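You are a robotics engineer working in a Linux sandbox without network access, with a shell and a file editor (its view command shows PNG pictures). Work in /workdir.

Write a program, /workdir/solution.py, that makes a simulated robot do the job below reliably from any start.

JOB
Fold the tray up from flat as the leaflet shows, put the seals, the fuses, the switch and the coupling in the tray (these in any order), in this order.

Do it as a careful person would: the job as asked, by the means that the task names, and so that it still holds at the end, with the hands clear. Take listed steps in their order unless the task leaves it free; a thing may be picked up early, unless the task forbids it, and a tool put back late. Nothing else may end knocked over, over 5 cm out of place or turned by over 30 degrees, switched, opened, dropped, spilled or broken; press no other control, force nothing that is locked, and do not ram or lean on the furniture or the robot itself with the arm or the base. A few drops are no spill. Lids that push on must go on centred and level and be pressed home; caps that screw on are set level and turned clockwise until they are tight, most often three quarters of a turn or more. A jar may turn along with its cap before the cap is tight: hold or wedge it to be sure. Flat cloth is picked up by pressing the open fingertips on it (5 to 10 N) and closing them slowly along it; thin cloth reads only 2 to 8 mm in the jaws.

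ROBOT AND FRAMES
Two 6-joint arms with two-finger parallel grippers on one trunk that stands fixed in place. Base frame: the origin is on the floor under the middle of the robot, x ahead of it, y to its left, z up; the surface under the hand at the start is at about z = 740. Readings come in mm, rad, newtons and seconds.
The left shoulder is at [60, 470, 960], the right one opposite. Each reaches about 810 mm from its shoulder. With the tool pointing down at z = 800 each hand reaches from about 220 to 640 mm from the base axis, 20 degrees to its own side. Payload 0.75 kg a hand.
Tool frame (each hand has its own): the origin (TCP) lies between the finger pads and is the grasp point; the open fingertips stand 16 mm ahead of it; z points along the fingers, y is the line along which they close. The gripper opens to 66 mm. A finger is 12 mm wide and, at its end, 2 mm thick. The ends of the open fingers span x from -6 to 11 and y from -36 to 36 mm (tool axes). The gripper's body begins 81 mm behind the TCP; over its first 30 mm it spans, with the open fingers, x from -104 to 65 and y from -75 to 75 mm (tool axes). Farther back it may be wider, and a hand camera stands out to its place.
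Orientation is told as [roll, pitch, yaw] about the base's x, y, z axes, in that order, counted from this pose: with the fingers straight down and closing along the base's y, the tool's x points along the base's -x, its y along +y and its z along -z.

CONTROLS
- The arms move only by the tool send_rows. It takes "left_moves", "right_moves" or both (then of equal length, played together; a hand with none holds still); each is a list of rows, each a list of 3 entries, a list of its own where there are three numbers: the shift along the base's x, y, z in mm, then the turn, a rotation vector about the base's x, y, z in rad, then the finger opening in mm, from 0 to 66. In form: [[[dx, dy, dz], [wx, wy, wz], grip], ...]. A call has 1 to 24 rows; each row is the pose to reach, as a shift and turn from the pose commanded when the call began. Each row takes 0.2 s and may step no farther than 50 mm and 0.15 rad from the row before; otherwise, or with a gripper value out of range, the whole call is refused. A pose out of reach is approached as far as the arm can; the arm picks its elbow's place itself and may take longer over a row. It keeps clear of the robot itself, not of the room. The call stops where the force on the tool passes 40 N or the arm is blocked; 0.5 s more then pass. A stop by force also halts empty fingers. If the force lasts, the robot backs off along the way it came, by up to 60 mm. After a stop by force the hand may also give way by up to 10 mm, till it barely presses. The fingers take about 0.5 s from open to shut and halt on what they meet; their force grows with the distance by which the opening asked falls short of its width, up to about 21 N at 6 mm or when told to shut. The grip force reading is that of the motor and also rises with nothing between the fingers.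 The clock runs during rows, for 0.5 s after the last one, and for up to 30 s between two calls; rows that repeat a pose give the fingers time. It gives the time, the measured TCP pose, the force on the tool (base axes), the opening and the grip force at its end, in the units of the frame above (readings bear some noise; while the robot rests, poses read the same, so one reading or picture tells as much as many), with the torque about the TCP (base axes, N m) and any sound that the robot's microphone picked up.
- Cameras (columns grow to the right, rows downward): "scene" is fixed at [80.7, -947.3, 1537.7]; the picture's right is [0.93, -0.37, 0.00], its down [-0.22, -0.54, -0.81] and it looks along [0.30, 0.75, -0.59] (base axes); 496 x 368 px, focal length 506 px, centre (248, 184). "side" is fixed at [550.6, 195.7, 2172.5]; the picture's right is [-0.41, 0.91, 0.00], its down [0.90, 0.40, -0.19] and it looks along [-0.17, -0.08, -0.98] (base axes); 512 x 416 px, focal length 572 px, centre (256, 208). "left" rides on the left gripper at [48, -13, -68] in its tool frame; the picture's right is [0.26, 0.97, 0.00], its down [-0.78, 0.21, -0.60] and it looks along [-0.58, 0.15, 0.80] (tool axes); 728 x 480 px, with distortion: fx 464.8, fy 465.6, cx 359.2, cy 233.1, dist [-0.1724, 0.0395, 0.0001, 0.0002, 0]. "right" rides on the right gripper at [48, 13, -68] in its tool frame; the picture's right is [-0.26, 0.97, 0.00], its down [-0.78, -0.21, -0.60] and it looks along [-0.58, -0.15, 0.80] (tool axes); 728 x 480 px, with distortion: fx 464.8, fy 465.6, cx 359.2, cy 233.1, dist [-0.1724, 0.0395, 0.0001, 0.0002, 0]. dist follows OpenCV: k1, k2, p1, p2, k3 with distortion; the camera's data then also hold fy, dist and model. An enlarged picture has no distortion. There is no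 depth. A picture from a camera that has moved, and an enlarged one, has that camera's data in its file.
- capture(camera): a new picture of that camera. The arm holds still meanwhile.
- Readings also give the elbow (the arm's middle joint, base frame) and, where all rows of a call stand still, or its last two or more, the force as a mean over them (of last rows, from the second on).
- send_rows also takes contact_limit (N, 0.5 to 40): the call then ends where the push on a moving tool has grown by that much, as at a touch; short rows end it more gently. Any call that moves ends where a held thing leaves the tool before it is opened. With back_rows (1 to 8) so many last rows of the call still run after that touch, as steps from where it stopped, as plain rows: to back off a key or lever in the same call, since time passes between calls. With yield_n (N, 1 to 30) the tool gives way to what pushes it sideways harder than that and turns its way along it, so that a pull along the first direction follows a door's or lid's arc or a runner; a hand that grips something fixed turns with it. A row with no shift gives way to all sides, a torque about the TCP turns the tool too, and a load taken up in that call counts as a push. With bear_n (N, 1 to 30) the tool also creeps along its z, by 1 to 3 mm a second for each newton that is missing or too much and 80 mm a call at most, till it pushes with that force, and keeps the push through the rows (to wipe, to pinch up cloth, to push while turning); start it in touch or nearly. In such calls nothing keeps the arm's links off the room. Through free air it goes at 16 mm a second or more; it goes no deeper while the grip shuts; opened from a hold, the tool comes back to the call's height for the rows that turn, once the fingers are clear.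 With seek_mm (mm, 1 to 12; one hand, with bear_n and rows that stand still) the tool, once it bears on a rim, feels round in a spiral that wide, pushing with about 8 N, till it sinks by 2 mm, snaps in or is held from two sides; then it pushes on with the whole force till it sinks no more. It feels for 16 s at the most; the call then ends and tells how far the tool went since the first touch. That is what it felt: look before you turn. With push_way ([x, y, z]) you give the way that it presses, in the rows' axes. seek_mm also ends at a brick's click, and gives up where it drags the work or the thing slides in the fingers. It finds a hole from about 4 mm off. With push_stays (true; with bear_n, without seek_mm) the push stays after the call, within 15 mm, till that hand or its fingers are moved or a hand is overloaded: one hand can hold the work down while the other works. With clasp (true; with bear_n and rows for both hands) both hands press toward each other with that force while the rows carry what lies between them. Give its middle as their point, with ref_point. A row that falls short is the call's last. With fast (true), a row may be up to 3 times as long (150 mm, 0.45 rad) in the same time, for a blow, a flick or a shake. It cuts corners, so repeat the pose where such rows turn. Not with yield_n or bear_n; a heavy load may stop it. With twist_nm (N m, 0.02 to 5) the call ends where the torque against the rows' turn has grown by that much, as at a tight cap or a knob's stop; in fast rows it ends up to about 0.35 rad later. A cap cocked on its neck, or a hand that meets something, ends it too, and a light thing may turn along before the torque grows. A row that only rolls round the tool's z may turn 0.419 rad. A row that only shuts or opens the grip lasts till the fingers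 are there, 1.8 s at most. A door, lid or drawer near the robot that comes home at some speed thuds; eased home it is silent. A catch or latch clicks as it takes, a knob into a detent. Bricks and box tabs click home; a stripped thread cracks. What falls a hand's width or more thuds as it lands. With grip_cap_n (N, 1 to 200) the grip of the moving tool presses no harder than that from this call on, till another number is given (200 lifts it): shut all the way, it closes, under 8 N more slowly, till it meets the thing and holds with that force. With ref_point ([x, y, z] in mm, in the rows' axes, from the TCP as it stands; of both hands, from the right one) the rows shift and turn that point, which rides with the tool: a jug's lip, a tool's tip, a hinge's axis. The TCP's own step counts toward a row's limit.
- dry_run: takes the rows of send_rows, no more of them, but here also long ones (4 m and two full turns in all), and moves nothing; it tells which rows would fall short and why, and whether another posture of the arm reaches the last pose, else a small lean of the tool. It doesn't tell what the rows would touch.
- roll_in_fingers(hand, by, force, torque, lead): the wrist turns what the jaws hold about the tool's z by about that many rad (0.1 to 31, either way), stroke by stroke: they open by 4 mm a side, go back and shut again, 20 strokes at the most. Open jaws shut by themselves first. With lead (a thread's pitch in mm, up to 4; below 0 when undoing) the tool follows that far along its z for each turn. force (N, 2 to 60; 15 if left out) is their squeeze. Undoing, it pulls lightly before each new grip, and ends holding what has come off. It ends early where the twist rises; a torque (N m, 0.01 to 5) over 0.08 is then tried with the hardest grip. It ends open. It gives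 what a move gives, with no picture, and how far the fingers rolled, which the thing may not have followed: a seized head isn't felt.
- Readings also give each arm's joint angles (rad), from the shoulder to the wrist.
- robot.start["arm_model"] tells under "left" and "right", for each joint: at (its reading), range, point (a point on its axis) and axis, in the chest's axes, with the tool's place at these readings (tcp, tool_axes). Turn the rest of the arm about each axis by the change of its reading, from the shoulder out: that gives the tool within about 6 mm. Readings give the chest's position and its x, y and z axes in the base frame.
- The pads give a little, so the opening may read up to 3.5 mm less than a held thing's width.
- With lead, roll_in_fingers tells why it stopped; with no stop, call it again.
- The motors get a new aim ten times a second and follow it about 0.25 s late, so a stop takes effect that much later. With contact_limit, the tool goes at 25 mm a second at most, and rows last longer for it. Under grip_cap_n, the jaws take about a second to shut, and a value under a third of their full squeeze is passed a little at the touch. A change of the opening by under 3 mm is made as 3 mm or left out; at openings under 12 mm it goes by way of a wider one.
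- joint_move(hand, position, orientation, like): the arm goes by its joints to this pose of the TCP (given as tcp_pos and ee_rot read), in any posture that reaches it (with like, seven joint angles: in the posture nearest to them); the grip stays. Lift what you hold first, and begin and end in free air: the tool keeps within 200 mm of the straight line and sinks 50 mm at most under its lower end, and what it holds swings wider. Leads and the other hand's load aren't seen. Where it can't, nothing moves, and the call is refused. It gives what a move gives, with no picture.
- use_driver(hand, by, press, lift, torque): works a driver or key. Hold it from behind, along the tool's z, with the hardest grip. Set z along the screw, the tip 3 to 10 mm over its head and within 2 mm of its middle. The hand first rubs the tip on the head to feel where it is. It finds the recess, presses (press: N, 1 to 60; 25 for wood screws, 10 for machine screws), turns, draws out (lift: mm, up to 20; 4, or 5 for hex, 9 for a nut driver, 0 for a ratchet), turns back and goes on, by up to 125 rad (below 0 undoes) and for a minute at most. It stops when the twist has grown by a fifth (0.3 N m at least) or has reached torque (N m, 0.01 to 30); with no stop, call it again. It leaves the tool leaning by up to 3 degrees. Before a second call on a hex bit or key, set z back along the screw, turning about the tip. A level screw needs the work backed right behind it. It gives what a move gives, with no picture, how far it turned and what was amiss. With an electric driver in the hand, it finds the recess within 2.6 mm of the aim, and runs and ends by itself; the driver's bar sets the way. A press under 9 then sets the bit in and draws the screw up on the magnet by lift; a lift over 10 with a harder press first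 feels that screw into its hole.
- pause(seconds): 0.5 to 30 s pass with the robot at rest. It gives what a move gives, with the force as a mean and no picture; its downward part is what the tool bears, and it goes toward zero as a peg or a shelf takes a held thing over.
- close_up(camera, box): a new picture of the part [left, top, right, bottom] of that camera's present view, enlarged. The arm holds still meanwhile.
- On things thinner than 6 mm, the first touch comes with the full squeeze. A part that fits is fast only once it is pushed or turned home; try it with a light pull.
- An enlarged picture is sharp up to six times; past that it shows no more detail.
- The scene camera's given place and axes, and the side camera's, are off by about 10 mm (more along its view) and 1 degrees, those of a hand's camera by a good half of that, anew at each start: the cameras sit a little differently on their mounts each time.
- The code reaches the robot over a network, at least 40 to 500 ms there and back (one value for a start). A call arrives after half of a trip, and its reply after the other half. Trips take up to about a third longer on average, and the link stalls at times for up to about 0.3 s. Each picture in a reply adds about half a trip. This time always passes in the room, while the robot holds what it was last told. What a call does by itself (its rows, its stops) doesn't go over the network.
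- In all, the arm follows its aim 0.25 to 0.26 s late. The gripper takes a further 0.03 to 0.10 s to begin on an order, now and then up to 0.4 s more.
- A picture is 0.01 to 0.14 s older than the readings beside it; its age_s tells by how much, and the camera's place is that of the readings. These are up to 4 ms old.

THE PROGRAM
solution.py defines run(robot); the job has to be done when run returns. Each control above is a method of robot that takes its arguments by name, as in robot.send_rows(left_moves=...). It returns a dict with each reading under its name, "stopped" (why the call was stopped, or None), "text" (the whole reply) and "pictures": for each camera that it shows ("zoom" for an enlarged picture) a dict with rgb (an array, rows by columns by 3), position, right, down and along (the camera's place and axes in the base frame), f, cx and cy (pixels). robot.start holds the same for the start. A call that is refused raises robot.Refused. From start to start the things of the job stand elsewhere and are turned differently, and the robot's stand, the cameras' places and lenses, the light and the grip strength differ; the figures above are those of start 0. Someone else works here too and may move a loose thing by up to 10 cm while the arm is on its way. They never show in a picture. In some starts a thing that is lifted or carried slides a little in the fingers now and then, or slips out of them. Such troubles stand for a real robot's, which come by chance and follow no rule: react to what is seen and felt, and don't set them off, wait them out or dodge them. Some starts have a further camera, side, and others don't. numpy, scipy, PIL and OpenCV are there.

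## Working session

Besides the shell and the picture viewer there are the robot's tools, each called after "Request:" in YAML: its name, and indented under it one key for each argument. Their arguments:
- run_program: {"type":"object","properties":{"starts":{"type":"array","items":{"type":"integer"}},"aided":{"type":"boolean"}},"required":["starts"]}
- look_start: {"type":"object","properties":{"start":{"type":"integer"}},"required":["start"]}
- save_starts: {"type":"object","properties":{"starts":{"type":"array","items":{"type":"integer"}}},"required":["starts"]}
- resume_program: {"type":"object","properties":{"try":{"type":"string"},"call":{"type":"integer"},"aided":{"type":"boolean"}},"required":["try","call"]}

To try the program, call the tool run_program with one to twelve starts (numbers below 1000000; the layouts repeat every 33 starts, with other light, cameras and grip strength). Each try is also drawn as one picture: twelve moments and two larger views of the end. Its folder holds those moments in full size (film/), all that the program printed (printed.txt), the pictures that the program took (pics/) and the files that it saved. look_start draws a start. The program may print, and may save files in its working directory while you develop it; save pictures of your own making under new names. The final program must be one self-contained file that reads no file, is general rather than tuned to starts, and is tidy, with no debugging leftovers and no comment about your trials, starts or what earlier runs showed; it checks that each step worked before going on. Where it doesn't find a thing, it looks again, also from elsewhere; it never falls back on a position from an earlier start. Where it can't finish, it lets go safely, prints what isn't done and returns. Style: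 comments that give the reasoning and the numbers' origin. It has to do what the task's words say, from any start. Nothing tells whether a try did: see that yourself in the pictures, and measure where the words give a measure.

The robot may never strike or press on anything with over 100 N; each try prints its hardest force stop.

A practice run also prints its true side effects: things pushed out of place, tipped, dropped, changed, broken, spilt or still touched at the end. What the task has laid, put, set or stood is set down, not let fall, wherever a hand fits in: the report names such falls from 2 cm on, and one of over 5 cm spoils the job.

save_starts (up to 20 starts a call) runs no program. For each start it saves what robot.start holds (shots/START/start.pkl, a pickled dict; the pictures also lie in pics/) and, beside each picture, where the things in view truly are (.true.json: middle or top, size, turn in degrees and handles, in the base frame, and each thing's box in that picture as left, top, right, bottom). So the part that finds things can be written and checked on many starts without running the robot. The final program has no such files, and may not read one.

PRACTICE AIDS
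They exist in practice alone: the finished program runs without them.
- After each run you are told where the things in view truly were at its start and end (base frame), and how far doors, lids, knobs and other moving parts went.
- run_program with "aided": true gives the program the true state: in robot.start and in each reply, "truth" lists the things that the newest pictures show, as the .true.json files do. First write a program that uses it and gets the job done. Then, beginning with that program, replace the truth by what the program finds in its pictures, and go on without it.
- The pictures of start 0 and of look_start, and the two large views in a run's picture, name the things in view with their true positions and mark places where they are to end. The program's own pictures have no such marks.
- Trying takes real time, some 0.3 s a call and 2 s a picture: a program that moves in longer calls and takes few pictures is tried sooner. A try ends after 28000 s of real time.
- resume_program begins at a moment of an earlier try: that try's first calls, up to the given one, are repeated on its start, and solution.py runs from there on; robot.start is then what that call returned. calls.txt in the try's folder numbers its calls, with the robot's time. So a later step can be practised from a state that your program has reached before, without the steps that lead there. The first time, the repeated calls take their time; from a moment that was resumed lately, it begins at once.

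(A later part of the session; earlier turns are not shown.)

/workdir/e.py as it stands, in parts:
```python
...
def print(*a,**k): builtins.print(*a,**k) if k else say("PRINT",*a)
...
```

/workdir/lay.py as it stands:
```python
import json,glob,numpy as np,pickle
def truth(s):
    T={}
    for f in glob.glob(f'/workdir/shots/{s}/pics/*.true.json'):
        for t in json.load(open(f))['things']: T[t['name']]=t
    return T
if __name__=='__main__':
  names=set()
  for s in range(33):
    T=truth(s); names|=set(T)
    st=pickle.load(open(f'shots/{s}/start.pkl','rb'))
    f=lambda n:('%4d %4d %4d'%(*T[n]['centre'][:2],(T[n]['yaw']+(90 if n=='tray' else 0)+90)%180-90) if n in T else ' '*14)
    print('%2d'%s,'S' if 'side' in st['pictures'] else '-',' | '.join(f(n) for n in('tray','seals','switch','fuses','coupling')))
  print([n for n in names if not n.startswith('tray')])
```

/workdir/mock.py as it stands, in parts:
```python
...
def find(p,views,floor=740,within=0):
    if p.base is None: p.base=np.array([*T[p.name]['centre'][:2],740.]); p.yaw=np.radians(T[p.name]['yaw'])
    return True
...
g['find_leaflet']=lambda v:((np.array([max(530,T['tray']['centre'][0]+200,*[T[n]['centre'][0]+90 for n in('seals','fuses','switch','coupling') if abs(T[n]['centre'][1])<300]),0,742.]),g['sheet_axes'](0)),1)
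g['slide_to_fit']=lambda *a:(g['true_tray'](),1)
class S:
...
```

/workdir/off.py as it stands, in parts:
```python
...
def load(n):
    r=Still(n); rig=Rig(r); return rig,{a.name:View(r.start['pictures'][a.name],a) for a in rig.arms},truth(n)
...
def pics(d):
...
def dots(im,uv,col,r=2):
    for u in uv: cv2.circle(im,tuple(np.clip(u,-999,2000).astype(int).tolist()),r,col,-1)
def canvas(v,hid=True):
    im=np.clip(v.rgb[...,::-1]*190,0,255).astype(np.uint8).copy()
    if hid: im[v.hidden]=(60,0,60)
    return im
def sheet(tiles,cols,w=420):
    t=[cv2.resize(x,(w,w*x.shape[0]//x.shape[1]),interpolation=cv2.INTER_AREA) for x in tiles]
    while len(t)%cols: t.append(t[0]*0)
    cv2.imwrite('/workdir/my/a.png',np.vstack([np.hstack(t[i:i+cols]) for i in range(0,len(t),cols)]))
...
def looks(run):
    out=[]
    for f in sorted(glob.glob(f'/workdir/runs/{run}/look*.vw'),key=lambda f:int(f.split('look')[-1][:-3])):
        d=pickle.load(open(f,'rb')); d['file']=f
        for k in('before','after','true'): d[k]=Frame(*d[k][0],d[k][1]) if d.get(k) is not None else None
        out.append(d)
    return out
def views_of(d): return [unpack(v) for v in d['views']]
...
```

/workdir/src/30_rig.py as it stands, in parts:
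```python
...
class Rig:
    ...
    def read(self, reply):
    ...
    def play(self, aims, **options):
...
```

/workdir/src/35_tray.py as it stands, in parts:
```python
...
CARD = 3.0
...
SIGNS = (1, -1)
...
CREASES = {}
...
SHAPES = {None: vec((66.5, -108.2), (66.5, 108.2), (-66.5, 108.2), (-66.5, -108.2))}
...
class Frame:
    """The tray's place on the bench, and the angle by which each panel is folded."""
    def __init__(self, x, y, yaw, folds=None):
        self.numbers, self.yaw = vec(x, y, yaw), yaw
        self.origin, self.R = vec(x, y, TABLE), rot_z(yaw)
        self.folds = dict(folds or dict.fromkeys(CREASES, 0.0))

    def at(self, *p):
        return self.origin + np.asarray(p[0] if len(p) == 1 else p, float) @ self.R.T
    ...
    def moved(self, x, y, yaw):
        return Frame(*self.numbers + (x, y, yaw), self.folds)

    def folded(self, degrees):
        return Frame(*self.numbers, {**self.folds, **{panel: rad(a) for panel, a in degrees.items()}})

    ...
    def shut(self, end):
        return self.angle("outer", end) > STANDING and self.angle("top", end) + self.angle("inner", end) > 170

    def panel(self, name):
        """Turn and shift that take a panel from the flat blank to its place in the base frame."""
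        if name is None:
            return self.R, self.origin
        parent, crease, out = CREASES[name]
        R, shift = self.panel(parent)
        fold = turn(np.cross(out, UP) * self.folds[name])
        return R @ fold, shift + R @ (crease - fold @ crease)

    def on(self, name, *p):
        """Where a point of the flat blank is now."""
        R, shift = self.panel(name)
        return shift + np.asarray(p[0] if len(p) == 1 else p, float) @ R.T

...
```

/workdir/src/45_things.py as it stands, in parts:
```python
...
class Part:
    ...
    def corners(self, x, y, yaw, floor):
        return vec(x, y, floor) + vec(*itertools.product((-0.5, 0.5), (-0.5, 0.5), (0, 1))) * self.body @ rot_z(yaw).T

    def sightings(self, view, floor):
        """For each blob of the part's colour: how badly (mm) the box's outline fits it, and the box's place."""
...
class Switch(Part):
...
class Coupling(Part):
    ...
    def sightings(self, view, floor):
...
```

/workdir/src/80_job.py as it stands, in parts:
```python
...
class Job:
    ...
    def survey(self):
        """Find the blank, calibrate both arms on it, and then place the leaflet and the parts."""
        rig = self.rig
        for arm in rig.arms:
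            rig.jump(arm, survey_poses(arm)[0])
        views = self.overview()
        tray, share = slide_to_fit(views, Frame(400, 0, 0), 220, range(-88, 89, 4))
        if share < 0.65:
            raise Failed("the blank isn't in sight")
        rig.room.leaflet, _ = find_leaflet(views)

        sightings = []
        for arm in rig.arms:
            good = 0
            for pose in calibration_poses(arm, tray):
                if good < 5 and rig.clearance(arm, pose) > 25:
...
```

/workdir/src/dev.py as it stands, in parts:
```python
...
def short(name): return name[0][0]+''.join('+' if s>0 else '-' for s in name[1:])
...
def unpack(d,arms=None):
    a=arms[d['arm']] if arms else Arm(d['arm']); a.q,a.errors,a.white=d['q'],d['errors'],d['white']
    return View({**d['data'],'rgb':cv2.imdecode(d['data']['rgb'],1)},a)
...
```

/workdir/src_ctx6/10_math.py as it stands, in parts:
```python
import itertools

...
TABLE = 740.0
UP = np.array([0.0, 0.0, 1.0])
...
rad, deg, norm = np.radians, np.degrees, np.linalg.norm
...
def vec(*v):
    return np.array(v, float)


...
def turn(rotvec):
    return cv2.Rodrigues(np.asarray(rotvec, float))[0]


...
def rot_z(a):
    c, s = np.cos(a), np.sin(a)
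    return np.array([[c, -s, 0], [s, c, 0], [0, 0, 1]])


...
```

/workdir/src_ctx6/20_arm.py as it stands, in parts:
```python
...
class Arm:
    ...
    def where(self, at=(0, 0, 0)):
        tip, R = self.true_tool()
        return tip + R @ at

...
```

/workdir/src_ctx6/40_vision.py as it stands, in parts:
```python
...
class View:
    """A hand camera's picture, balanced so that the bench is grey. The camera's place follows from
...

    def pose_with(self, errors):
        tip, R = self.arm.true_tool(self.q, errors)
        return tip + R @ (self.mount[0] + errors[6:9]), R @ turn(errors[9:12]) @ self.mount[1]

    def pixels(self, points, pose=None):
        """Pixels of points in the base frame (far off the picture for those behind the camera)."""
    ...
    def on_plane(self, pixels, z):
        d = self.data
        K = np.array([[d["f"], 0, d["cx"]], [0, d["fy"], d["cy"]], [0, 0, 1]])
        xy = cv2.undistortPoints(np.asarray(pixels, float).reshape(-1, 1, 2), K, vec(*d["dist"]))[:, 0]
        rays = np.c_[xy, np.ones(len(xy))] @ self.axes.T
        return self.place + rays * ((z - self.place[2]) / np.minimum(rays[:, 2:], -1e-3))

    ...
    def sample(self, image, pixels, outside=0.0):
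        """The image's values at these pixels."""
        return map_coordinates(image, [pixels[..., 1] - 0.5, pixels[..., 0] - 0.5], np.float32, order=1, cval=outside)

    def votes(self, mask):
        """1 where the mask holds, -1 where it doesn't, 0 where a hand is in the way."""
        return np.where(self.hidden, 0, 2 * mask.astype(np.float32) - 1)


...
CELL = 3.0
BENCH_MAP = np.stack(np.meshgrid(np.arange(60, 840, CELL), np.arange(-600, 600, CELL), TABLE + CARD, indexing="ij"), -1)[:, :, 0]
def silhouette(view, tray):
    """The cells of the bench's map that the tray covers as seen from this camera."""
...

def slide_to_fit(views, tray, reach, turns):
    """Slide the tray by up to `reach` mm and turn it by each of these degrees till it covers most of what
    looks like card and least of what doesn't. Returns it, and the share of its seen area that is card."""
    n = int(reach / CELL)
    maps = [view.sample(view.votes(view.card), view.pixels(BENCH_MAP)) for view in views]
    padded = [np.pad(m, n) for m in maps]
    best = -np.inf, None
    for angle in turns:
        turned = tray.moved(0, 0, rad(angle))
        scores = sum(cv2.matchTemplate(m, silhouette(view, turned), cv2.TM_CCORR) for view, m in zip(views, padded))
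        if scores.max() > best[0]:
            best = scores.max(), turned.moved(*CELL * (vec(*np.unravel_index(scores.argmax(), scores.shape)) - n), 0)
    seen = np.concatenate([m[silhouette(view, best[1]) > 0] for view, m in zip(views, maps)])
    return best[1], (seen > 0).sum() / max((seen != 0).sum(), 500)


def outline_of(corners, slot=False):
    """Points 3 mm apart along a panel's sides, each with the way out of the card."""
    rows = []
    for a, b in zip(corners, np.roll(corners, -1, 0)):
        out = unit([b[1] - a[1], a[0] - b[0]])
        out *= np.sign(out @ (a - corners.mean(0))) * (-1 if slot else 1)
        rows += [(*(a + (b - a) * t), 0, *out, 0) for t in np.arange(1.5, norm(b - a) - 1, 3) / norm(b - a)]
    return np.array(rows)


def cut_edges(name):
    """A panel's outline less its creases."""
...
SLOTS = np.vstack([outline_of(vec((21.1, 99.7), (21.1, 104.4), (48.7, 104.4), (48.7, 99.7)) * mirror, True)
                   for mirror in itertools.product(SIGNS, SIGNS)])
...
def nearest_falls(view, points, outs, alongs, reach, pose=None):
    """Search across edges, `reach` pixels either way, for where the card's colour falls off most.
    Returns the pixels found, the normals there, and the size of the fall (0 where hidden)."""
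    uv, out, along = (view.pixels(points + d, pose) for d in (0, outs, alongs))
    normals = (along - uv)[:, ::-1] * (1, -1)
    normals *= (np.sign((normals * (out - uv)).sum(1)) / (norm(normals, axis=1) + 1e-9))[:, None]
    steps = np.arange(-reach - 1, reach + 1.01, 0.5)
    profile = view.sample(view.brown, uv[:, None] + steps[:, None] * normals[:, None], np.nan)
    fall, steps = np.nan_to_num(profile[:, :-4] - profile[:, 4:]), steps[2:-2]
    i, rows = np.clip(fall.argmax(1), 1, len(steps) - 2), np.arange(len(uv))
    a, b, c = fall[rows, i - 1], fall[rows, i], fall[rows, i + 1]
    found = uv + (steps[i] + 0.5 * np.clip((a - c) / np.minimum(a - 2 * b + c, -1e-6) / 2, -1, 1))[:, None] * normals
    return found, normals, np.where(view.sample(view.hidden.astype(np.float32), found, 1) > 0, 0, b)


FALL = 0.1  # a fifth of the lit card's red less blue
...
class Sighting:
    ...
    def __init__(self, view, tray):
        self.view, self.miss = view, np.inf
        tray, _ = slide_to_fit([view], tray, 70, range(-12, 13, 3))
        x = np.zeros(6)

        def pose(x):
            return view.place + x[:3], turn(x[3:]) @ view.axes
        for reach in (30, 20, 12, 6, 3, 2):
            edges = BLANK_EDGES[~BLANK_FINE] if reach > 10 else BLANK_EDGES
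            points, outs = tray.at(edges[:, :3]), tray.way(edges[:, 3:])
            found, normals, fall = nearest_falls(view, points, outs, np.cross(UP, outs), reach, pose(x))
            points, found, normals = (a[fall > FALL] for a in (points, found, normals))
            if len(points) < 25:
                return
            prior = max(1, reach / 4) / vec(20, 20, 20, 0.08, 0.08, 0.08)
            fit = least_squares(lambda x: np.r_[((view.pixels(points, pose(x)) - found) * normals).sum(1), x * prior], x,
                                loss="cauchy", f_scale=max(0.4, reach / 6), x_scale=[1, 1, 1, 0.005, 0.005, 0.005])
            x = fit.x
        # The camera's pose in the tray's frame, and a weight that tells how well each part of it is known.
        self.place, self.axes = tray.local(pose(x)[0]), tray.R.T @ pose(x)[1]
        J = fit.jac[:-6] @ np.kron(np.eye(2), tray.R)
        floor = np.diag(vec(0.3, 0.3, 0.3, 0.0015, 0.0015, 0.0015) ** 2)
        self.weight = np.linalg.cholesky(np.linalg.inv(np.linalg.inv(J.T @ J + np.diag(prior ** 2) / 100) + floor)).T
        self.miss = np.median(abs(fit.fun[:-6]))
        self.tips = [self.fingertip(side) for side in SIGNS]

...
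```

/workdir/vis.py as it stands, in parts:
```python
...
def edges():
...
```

View /workdir/my/a.png

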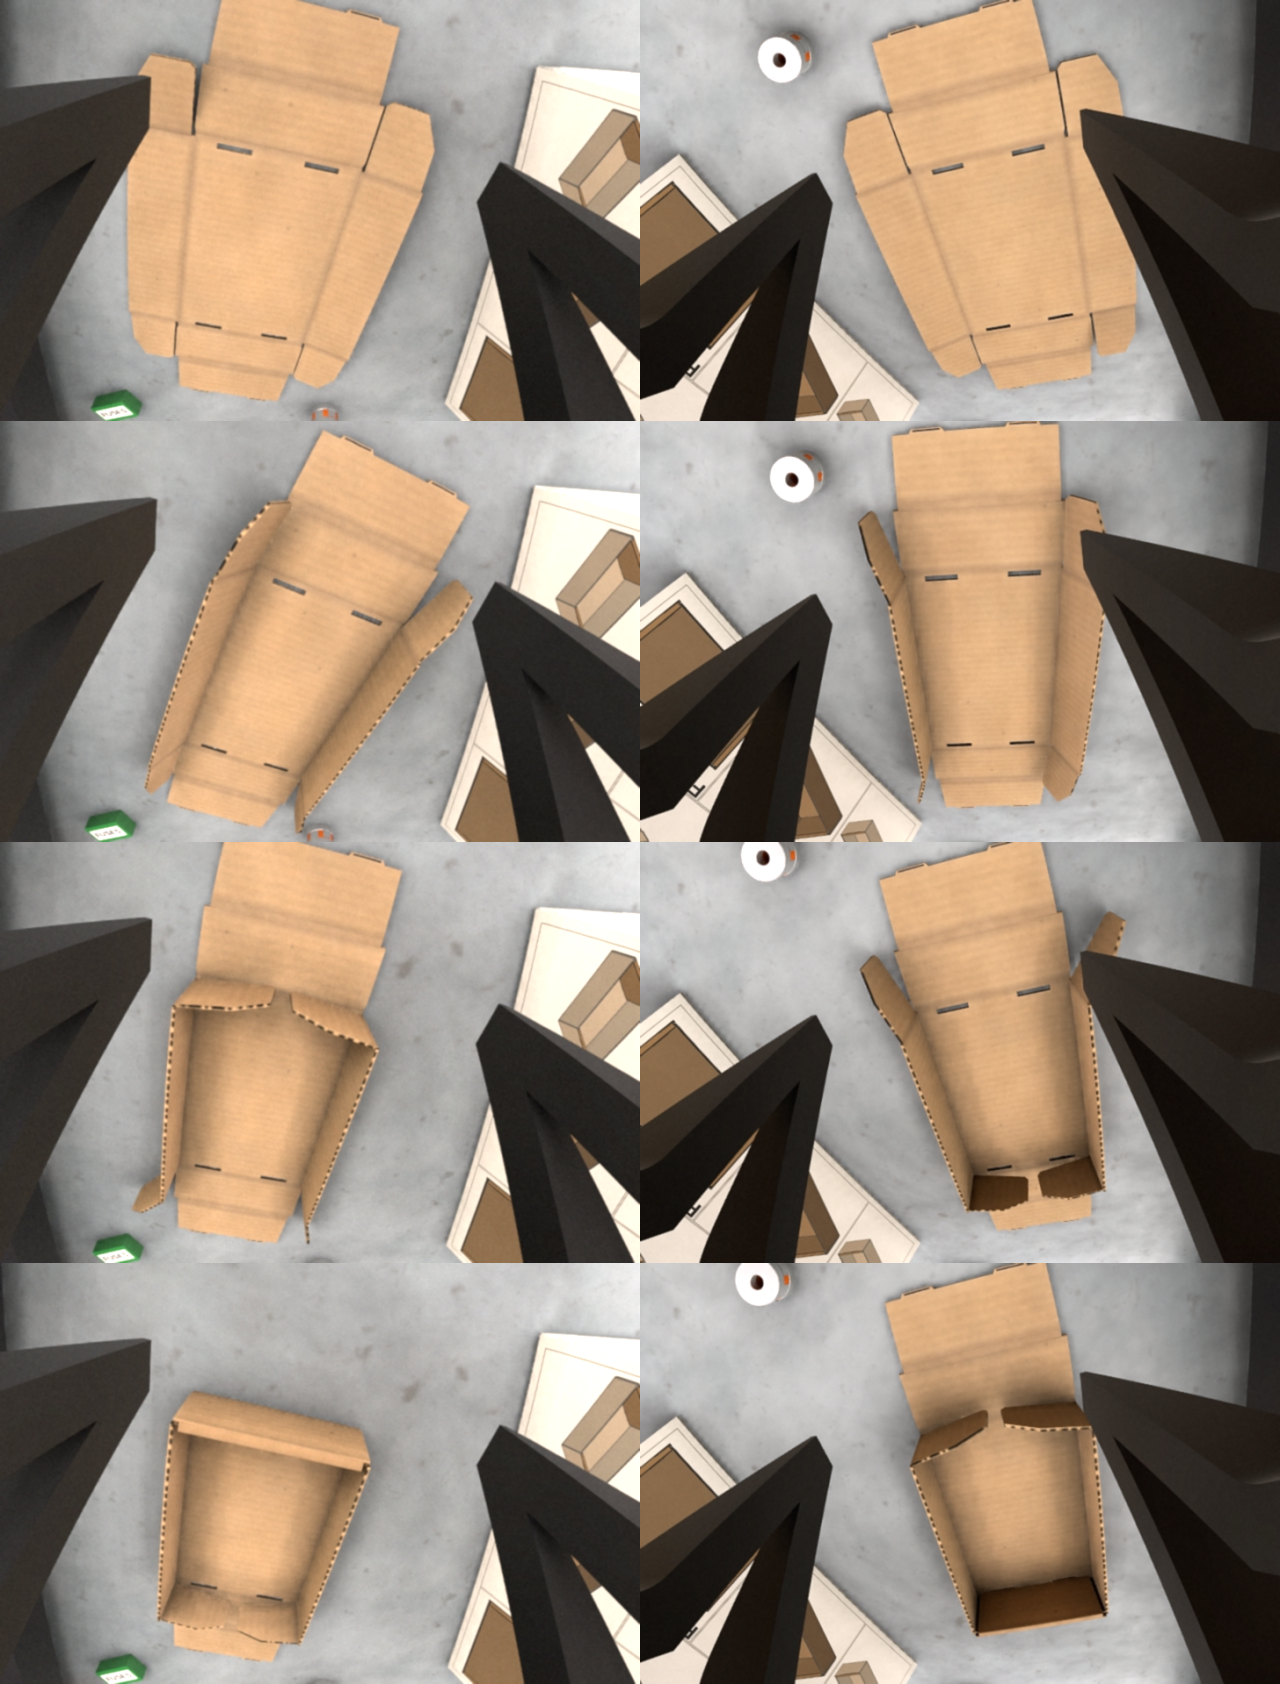

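```bash
cd /workdir; cat > src/55_track.py <<'E'
# ---------------------------------------------------------------- following the tray as it is folded

def sides_of(corners):
    """A convex panel as the normals of its sides, and how far out along them it reaches."""
    normals = (np.roll(corners, -1, 0) - corners)[:, ::-1] * (1, -1)
    normals *= np.sign((normals * (corners - corners.mean(0))).sum(1))[:, None]
    return normals, (normals * corners).sum(1)


def border_of(name):
    """Points 6 mm apart round a panel: place, way out of the card, and whether the card is cut there."""
    rows, cut = outline_of(SHAPES[name])[::2], cut_edges(name)
    rows = np.c_[rows, (abs(rows[:, None] - cut).sum(-1) < 0.01).any(1)]
    return rows if name else np.vstack([rows, np.c_[SLOTS[::2], np.ones(len(SLOTS[::2]))]])


SIDES = {name: sides_of(corners) for name, corners in SHAPES.items()}
BORDERS = {name: border_of(name) for name in SHAPES}
BORDER_PANELS = np.concatenate([[i] * len(rows) for i, rows in enumerate(BORDERS.values())])
BORDER_ROWS = np.vstack(list(BORDERS.values()))


def first_card(panels, eye, points):
    """How far along the line of sight to each point (1 is at the point) there first is card."""
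    first = np.full(len(points), np.inf)
    for (normals, reach), R, shift in zip(SIDES.values(), *panels):
        start, rays = (eye - shift) @ R, (points - eye) @ R
        t = (CARD / 2 - start[2]) / (rays[:, 2] + 1e-9)
        inside = ((start[:2] + t[:, None] * rays[:, :2]) @ normals.T <= reach).all(1)
        first = np.where(inside & (t > 0), np.minimum(first, t), first)
    return first


class Outline:
    """The borders of those faces of the panels that are turned to a camera."""

    def __init__(self, view, tray):
        self.view, self.panels = view, tray.panels()
        R, shift = (a[BORDER_PANELS] for a in self.panels)
        normals = R[:, :, 2]
        self.flat = BORDER_ROWS[:, :3] + np.outer(((view.place - shift) * normals).sum(1) > CARD / 2, CARD * UP)
        self.points = self.placed(self.panels, slice(None))
        self.outs = np.einsum("nij,nj->ni", R, BORDER_ROWS[:, 3:6])
        self.alongs = np.cross(normals, self.outs)
        self.sights = (view.place - self.points) / norm(view.place - self.points, axis=1)[:, None]
        self.facing = abs((self.sights * normals).sum(1))
        self.seen = first_card(self.panels, view.place, self.points) > 0.99

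    def placed(self, panels, which):
        R, shift = (a[BORDER_PANELS[which]] for a in panels)
        return shift + np.einsum("nij,nj->ni", R, self.flat[which])

    def sharp(self):
        """Where the card's colour must fall off: against the bench, and at cut edges that face the camera."""
        open_ = np.isinf(first_card(self.panels, self.view.place, self.points + 5 * self.outs))
        cut = (BORDER_ROWS[:, 6] > 0) & ((self.outs * self.sights).sum(1) > 0.3)
        return np.flatnonzero(self.seen & (self.facing > 0.12) & (open_ | cut))

    def support(self):
        """How many mm of these borders run along an edge in the picture, less those that don't."""
        view, points = self.view, self.points[self.seen]
        uv = view.pixels(points)
        along = view.pixels(points + self.alongs[self.seen]) - uv
        length = norm(along, axis=1)
        gx, gy = (view.sample(g, uv) for g in view.slopes)
        across = (abs(gx * along[:, 1] - gy * along[:, 0]) - abs(gx * along[:, 0] + gy * along[:, 1])) / (length + 1e-9)
        weight = 6 * np.minimum(length, 1) * view.sample(view.free, uv) * np.where(BORDER_ROWS[self.seen, 6] > 0, 1, 0.5)
        return weight @ (np.clip(across / 0.03, 0, 1) - 0.5)


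def agreement(views, tray):
    """How well a tray fits the pictures, in mm of edge; a band of 10 mm that is rightly taken for card counts like an edge."""
    return sum(Outline(view, tray).support() + (view.card_map * silhouette(view, tray)).sum() * CELL ** 2 / 10 for view in views)


def fit_edges(views, tray, reaches):
    """Move the tray, and turn its panels a little, till its sharp borders lie on the pictures' edges."""
    loose = vec(*[0.01 if abs(angle) < 0.03 else 0.1 for angle in tray.folds.values()])
    first, x = tray, np.zeros(3 + len(loose))

    def changed(x):
        return Frame(*first.numbers + x[:3], dict(zip(first.folds, vec(*first.folds.values()) + x[3:] * loose)))
    for reach in reaches:
        matches = []
        for view in views:
            outline = Outline(view, changed(x))
            which = outline.sharp()
            found, normals, fall = nearest_falls(view, outline.points[which], outline.outs[which], outline.alongs[which], reach)
            matches.append((outline, *(a[fall > 0.6 * FALL] for a in (which, found, normals))))

        def misses(x):
            panels = changed(x).panels()
            return np.concatenate([((outline.view.pixels(outline.placed(panels, which)) - found) * normals).sum(1)
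                                   for outline, which, found, normals in matches] + [x[:3] / (20, 20, 0.2), 1.5 * x[3:]])
        x = least_squares(misses, x, loss="soft_l1", f_scale=max(0.5, reach / 8), x_scale=[1, 1, 0.01] + [0.2] * len(loose), max_nfev=8).x
    return changed(x)


def fold_options(tray):
    """Groups of other ways in which the panels may stand."""
    for side in SIGNS:
        yield [{("wall", side): a} for a in range(0, 106, 5)]
    for end in SIGNS:
        if not tray.shut(end):
            for side in SIGNS:
                angles = range(-60, 111, 5) if tray.angle("wall", side) > 45 else range(-20, 31, 4)
                yield [{("ear", side, end): a} for a in angles]
        if min(tray.angle("wall", side) for side in SIGNS) > 45:
            names = ("outer", end), ("top", end), ("inner", end)
            yield [dict(zip(names, a)) for a in [(a, 0, 0) for a in range(0, 60, 4)] + [(90, 79, 100)]
                   + list(itertools.product((45, 52, 59), (20, 40, 55), (10, 35, 60)))]


def track(views, guesses):
    """The tray that fits the pictures best, starting from each guess; and the share of its area that looks like card."""
    fits = []
    for guess in guesses:
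        tray, _ = slide_to_fit(views, guess, 130, range(-30, 31, 3))
        tray = fit_edges(views, tray, (12, 6, 3))
        score = agreement(views, tray)
        for options in fold_options(tray):
            scores = [agreement(views, tray.folded(option)) for option in options]
            if max(scores) > score + 10:
                tray, score = tray.folded(options[np.argmax(scores)]), max(scores)
        tray = fit_edges(views, tray, (5, 3, 2))
        fits.append((agreement(views, tray), tray))
    tray = max(fits, key=lambda fit: fit[0])[1]
    return tray, card_share(views, tray)
E
python3 - <<'E'
s=open('/workdir/src/35_tray.py').read()
s=s.replace('''    def on(self, name, *p):''','''    def panels(self):
        return tuple(map(np.array, zip(*map(self.panel, SHAPES))))

    def on(self, name, *p):''')
s=s.replace('''        parent, crease, out = CREASES[name]
        R, shift = self.panel(parent)
        fold = turn(np.cross(out, UP) * self.folds[name])
        return R @ fold, shift + R @ (crease - fold @ crease)
''','''        if name not in self.known:
            parent, crease, out = CREASES[name]
            R, shift = self.panel(parent)
            fold = turn(vec(out[1], -out[0], 0) * self.folds[name])
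            self.known[name] = R @ fold, shift + R @ (crease - fold @ crease)
        return self.known[name]
''')
s=s.replace('''        if name is None:
            return self.R, self.origin
        if name not''','''        if name not''')
s=s.replace('''        self.folds = dict(folds or dict.fromkeys(CREASES, 0.0))
''','''        self.folds = dict(folds or dict.fromkeys(CREASES, 0.0))
        self.known = {None: (self.R, self.origin)}
''')
open('/workdir/src/35_tray.py','w').write(s)
s=open('/workdir/src/40_vision.py').read()
s=s.replace('''    def pose_with(self, errors):''','''    @functools.cached_property
    def free(self):
        return (~self.hidden).astype(np.float32)

    @functools.cached_property
    def slopes(self):
        """How fast, per pixel to the right and downward, the red changes for its size."""
        red = np.log(cv2.GaussianBlur(self.rgb[..., 0] + self.brown, (0, 0), 1.3) + 0.15)
        return np.gradient(red)[::-1]

    @functools.cached_property
    def card_map(self):
        return self.sample(self.votes(self.card), self.pixels(BENCH_MAP))

    def pose_with(self, errors):''')
s=s.replace("view.sample(view.hidden.astype(np.float32), found, 1) > 0","view.sample(view.free, found) < 0.99")
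i=s.index('def slide_to_fit'); j=s.index('def outline_of')
s=s[:i]+'''def card_share(views, tray):
    """The share of the tray's area, as far as it is in sight, that looks like card."""
    seen = np.concatenate([view.card_map[silhouette(view, tray) > 0] for view in views])
    return (seen > 0).sum() / max((seen != 0).sum(), 500)


def slide_to_fit(views, tray, reach, turns):
    """Slide the tray by up to `reach` mm and turn it by each of these degrees till it covers most of what
    looks like card and least of what doesn't."""
    n = int(reach / CELL)
    padded = [np.pad(view.card_map, n) for view in views]
    best = -np.inf, None
    for angle in turns:
        turned = tray.moved(0, 0, rad(angle))
        scores = sum(cv2.matchTemplate(m, silhouette(view, turned), cv2.TM_CCORR) for view, m in zip(views, padded))
        if scores.max() > best[0]:
            best = scores.max(), turned.moved(*CELL * (vec(*np.unravel_index(scores.argmax(), scores.shape)) - n), 0)
    return best[1]


'''+s[j:]
s=s.replace("tray, _ = slide_to_fit","tray = slide_to_fit")
open('/workdir/src/40_vision.py','w').write(s)
E
sed -i 's/^import itertools/import functools\nimport itertools/' src/10_math.py; sed -i 's/tray, _ = slide_to_fit/tray = slide_to_fit/' src/55_track.py
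sed -i 's/tray, share = slide_to_fit(views, Frame(400/tray = slide_to_fit(views, Frame(400/; s/if share < 0.65:/if card_share(views, tray) < 0.65:/' src/80_job.py
sed -i "s/g\['slide_to_fit'\]=lambda \*a:(g\['true_tray'\](),1)/g['slide_to_fit']=lambda *a:g['true_tray'](); g['card_share']=lambda *a:1/" mock.py
cat > d3.py <<'E'
from off import *
import sys,time
def diff(t,true): 
    d=t.numbers-true.numbers
    return '%5.1f %5.1f %5.1f '%(d[0],d[1],deg(d[2]))+' '.join('%s %.0f/%.0f'%(short(n),deg(t.folds[n]),deg(true.folds[n])) for n in t.folds if abs(t.folds[n]-true.folds[n])>rad(3.5))
for run in sys.argv[1:]:
  for i,d in enumerate(looks(run)):
    vs=views_of(d); t0=time.time()
    t,share=track(vs,[d['after'],d['before']] if d['step'] else [d['before']])
    print(i,d['step'][:12].ljust(12),'%.1fs %.2f %4.0f'%(time.time()-t0,share,agreement(vs,t)-agreement(vs,d['true'])),diff(t,d['true']))
E
python3 d3.py 053_start1
```

```text
0 lift an ear  1.4s 0.98  -94   0.3   0.7  -0.2 
1 slide the tr 1.3s 0.98 -148   0.6   1.0   0.1 
2 lift a long  1.4s 0.98 -106   0.1   0.6  -0.1 
3 stand a long 1.8s 0.96  -15   0.2   0.9  -0.0 w+ 82/86
4 lift a long  1.8s 0.97   52   0.0   1.0   0.0 w+ 82/86
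5 stand a long 2.6s 0.95  361   0.2   0.3   0.7 w+ 82/86 w- 58/62
6 stand a long 2.8s 0.95  -37   0.1   0.5   0.1 w+ 82/86 w- 84/87
7 slide the tr 3.0s 0.95   17  -0.2   0.6  -0.1 w+ 82/86 w- 83/87
8 turn an ear  2.7s 0.95   29   0.0   0.8   0.2 w+ 80/84 w- 84/87
9 turn an ear  2.8s 0.95  186   0.6   1.0   0.2 w+ 80/84 w- 83/86 e-+ 85/81
10 turn an ear  2.6s 0.95  160   0.4   0.8   0.2 w+ 79/83 w- 83/86 e-+ 85/81
11 turn an ear  2.5s 0.95   47   0.2   0.4   0.3 w+ 79/83 w- 80/84
12 lift an end  2.4s 0.95  142   0.0   0.9   0.4 w+ 80/84 w- 84/88 e-+ 85/81
13 roll an end  2.5s 0.93 -153   0.2   0.6   0.1 w+ 84/87 w- 83/87
14 lift an end  2.5s 0.93  -20   0.4  -0.3   0.3 w+ 85/88 w- 86/90 e-+ 82/90 e-- 84/81
15 roll an end  2.4s 0.93  151   0.4   0.6   0.4 w+ 85/89 t+ 43/79 e+- 82/90 w- 85/89 t- 47/79 e-- 83/90
16              1.2s 0.92  153   0.3   0.7   0.5 w+ 85/89 t+ 41/79 e+- 83/90 w- 85/89 t- 46/79 e-- 83/90
17              1.3s 0.86  236   0.5   0.8   0.4 w+ 85/89 t+ 39/79 e++ 83/90 e+- 83/90 w- 85/89 t- 44/79 e-+ 83/90 e-- 83/90
18              1.3s 0.72  nan   0.4   0.9   0.4 w+ 85/89 t+ 40/79 e++ 83/90 e+- 83/90 w- 85/89 t- 44/79 e-+ 83/90 e-- 83/90
19              1.4s 0.66  nan   0.4   0.8   0.5 w+ 85/89 t+ 41/79 e++ 83/90 e+- 83/90 w- 86/89 t- 45/79 e-+ 83/90 e-- 83/90
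20              1.3s 0.60  nan   0.5   0.9   0.5 w+ 85/89 t+ 41/79 e++ 83/90 e+- 83/90 w- 86/89 t- 50/79 e-+ 83/90 e-- 83/90/workdir/src/40_vision.py:50: RuntimeWarning: invalid value encountered in log
  red = np.log(cv2.GaussianBlur(self.rgb[..., 0] + self.brown, (0, 0), 1.3) + 0.15)
```

```bash
cd /workdir; ls runs/053_start1/pics | grep png | sed -n '57,64p' | tr '\n' ' '; grep -c capture runs/053_start1/calls.txt; grep -n capture runs/053_start1/calls.txt | awk '{print NR": "$1}' | sed -n '56,72p' | tr '\n' ' '
```

```text
521_right.png 524_left.png 535_left.png 536_right.png 539_left.png 541_left.png 562_left.png 563_right.png 69
56: 482:482 57: 485:485 58: 487:487 59: 507:507 60: 508:508 61: 511:511 62: 530:530 63: 531:531 64: 534:534 65: 549:549 66: 550:550 67: 553:553 68: 572:572 69: 573:573 
```

```bash
cd /workdir; ls runs/053_start1/pics | grep png | sed -n '52,72p' | tr '\n' ' '; python3 - <<'E'
import glob,cv2,numpy as np
f=sorted(glob.glob('/workdir/runs/053_start1/pics/*.png'))
print(len(f))
E
```

```text
469_left.png 470_right.png 497_left.png 498_right.png 520_left.png 521_right.png 524_left.png 535_left.png 536_right.png 539_left.png 541_left.png 562_left.png 563_right.png 566_left.png 585_left.png 586_right.png 589_right.png 605_left.png 606_right.png 609_right.png 629_left.png 73
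```

```bash
cd /workdir; cat > d4.py <<'E'
from off import *
import shutil,os
os.makedirs('/tmp/p/pics',exist_ok=True)
for f in glob.glob('/tmp/p/pics/*'): os.remove(f)
for n in(524,539,541,566,589,609):
    for f in glob.glob(f'runs/053_start1/pics/{n}_*'):
        if 'true' not in f: shutil.copy(f,'/tmp/p/pics')
ck=pickle.load(open('runs/053_start1/ck469.pk','rb')); T=[]
for v,P in zip(pics('/tmp/p'),(Switch,Switch,Switch,Seals,Fuses,Coupling)):
    a=v.arm; x=ck['arms'][a.side<0]; a.errors,a.white=x['errors'],x['white']; a.q=v.q; v=View(v.data,a)
    p=P('x'); S=list(p.sightings(v,TABLE)); print([(round(s[0],1),s[1],round(deg(s[2]))) for s in S])
    im=canvas(v,False)
    if p.find([v],within=9):
        c=p.base+vec(*itertools.product((-.5,.5),(-.5,.5),(0,1)))*(p.length,p.width,p.height)@rot_z(p.yaw).T; dots(im,v.pixels(c),(0,255,0))
    T.append(im[:300,150:600])
sheet(T,3,430)
E
python3 d4.py
```

```text
[(np.float64(2.8), array([524.4, 320.9]), -16)]
[(np.float64(3.2), array([584.3, 392.6]), -15)]
[(np.float64(2.8), array([584.7, 391.6]), -15), (np.float64(8.1), array([747.7, 608.9]), 220)]
[(np.float64(0.8), array([405.4, 450.2]), 0)]
[(np.float64(1.2), array([ 260.5, -286.2]), 39)]
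[(np.float32(0.7), array([ 529.1, -256.6]), 0)]
```

View /workdir/my/a.png

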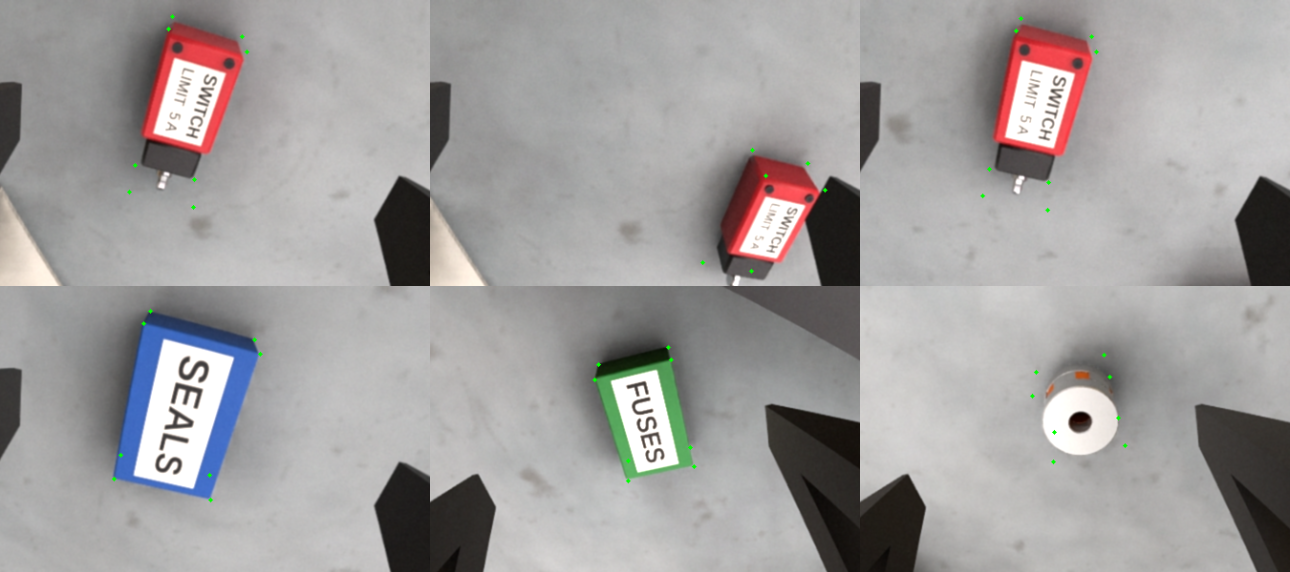

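```bash
cd /workdir; cat > d5.py <<'E'
from off import *
from scipy.optimize import minimize
ck=pickle.load(open('runs/053_start1/ck469.pk','rb')); V=[]
for v in pics('/tmp/p')[:3]:
    a=v.arm; x=ck['arms'][a.side<0]; a.errors,a.white=x['errors'],x['white']; a.q=v.q; V.append(View(v.data,a))
d=pickle.load(open('runs/053_start1/survey.vw','rb')); V+=[unpack(x) for x in d['views'][:8:2]]
p=Switch('s')
def f(b,show=0):
    p.body=np.array(b); r=[min(p.sightings(v,TABLE),default=(0,0,0),key=lambda s:s[0]) for v in V]
    if show: print([(round(float(s[0]),1),s[1],round(deg(s[2]))) for s in r])
    return sum(min(s[0],4)**2 for s in r)
r=minimize(f,[48,28,22],method='Nelder-Mead',options=dict(maxfev=60,xatol=.3,initial_simplex=[[48,28,22],[45,28,22],[48,26,22],[48,28,20]])); print(r.x); f(r.x,1); f([44,28,22],1)
v=V[0]; 
im=cv2.resize(canvas(v,False)[10:220,270:430],None,fx=3,fy=3); 
px=np.array([(319,198),(320,178),(331,25),(403,42),(300,144),(368,160)]); print(v.on_plane(px[:2],752)); print(v.on_plane(px[2:],764))
E
python3 d5.py
```

```text
[43.8 27.3 17.8]
[(0.8, array([528.5, 319.6]), -19), (1.4, array([589.9, 394.4]), -13), (0.9, array([589.2, 391.3]), -13), (0.7, array([531.4, 319.7]), -14), (3.6, array([526.6, 319.8]), -24), (19.1, array([486.1, 332.4]), 120), (0.9, array([528.5, 317.3]), -14)]
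[(0.6, array([527.1, 319.8]), -18), (0.8, array([587.4, 392.2]), -17), (0.7, array([587.7, 391.3]), -14), (1.9, array([501.2, 328.1]), 165), (4.7, array([524.2, 318.5]), -26), (20.6, array([484.3, 333.5]), 120), (1.2, array([527.8, 317.9]), -17)]
[[561.2 309.6 752. ]
 [550.8 310.6 752. ]]
[[483.4 318.2 764. ]
 [489.2 343.3 764. ]
 [528.6 304.6 764. ]
 [535.8 331.4 764. ]]
```

```bash
cd /workdir; python3 - <<'E'
def sub(f,*pairs):
    s=open('/workdir/src/'+f).read()
    for a,b in zip(pairs[::2],pairs[1::2]):
        assert a in s,(f,a[:60]); s=s.replace(a,b)
    open('/workdir/src/'+f,'w').write(s)
open('/workdir/ed.py','w').write('''def sub(f,*pairs):
    f=f if f.startswith('/') else '/workdir/src/'+f
    s=open(f).read()
    for a,b in zip(pairs[::2],pairs[1::2]):
        assert a in s,(f,a[:70]); s=s.replace(a,b)
    open(f,'w').write(s)
def between(f,a,b,new):
    f=f if f.startswith('/') else '/workdir/src/'+f
    s=open(f).read(); i=s.index(a); j=s.index(b,i) if b else len(s)
    open(f,'w').write(s[:i]+new+s[j:])
''')
sub('40_vision.py','self.rgb[..., 0] + self.brown, (0, 0), 1.3) + 0.15)','self.rgb[..., 0] + np.maximum(self.brown, 0), (0, 0), 1.3) + 0.15)')
sub('55_track.py','''        """Where the card's colour must fall off: against the bench, and at cut edges that face the camera."""
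        open_ = np.isinf(first_card(self.panels, self.view.place, self.points + 5 * self.outs))
        cut = (BORDER_ROWS[:, 6] > 0) & ((self.outs * self.sights).sum(1) > 0.3)
''','''        """Where the card's colour must fall off: against the bench, and at cut edges that face the camera."""
        open_ = np.isinf(first_card(self.panels, self.view.place, self.points + 5 * self.outs))
        cut = (BORDER_ROWS[:, 6] > 0) & ((self.outs * self.sights).sum(1) > 0.3)
        # A cut across the flutes is half card-coloured, so against the bench its far rim is the edge that shows.
        self.flat[:, 2] = np.where(open_ & cut & (abs(BORDER_ROWS[:, 3]) > 0.7), CARD - self.flat[:, 2], self.flat[:, 2])
        self.points = self.placed(self.panels, slice(None))
''','''    loose = vec(*[0.01 if abs(angle) < 0.03 else 0.1 for angle in tray.folds.values()])
''','''    # A panel that lies flat, or belongs to an end that is shut, has no play.
    loose = vec(*[0.003 if abs(angle) < 0.03 or name[0] != "wall" and tray.shut(name[-1]) else 0.1 for name, angle in tray.folds.items()])
''')
E
python3 d3.py 053_start1
```

```text
0 lift an ear  1.5s 0.98  -85   0.3   0.7  -0.2 
1 slide the tr 1.4s 0.98 -148   0.6   0.9   0.1 
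2 lift a long  1.5s 0.98  -81   0.1   0.6  -0.1 
3 stand a long 1.7s 0.98  -91   0.1   0.9  -0.0 
4 lift a long  1.8s 0.98  -50   0.1   1.0   0.0 
5 stand a long 2.7s 0.98  314   0.2   0.2   0.7 
6 stand a long 2.6s 0.97  -45   0.1   0.5   0.1 
7 slide the tr 2.6s 0.97 -138  -0.2   0.6  -0.1 
8 turn an ear  2.8s 0.97 -100  -0.0   0.9   0.1 
9 turn an ear  2.5s 0.97  -40   0.6   1.0   0.2 
10 turn an ear  2.7s 0.97  -73   0.4   0.8   0.2 
11 turn an ear  2.7s 0.98 -165   0.2   0.5   0.3 e-- 86/81
12 lift an end  2.7s 0.97 -205   0.0   0.9   0.4 e-- 87/81
13 roll an end  2.3s 0.95 -218   0.1   0.7   0.1 e-- 88/81
14 lift an end  2.3s 0.95  -46   0.3  -0.2   0.3 e-- 87/81
15 roll an end  1.8s 0.96   19   0.4   0.4   0.4 e+- 85/90 e-- 85/90
16              0.9s 0.94  -29   0.2   0.7   0.4 
17              0.9s 0.88   39   0.4   0.9   0.4 w- 85/89
18              0.8s 0.74   19   0.4   0.8   0.4 
19              0.8s 0.67  -33   0.3   0.7   0.4 
20              0.8s 0.62   10   0.6   0.8   0.6 
```

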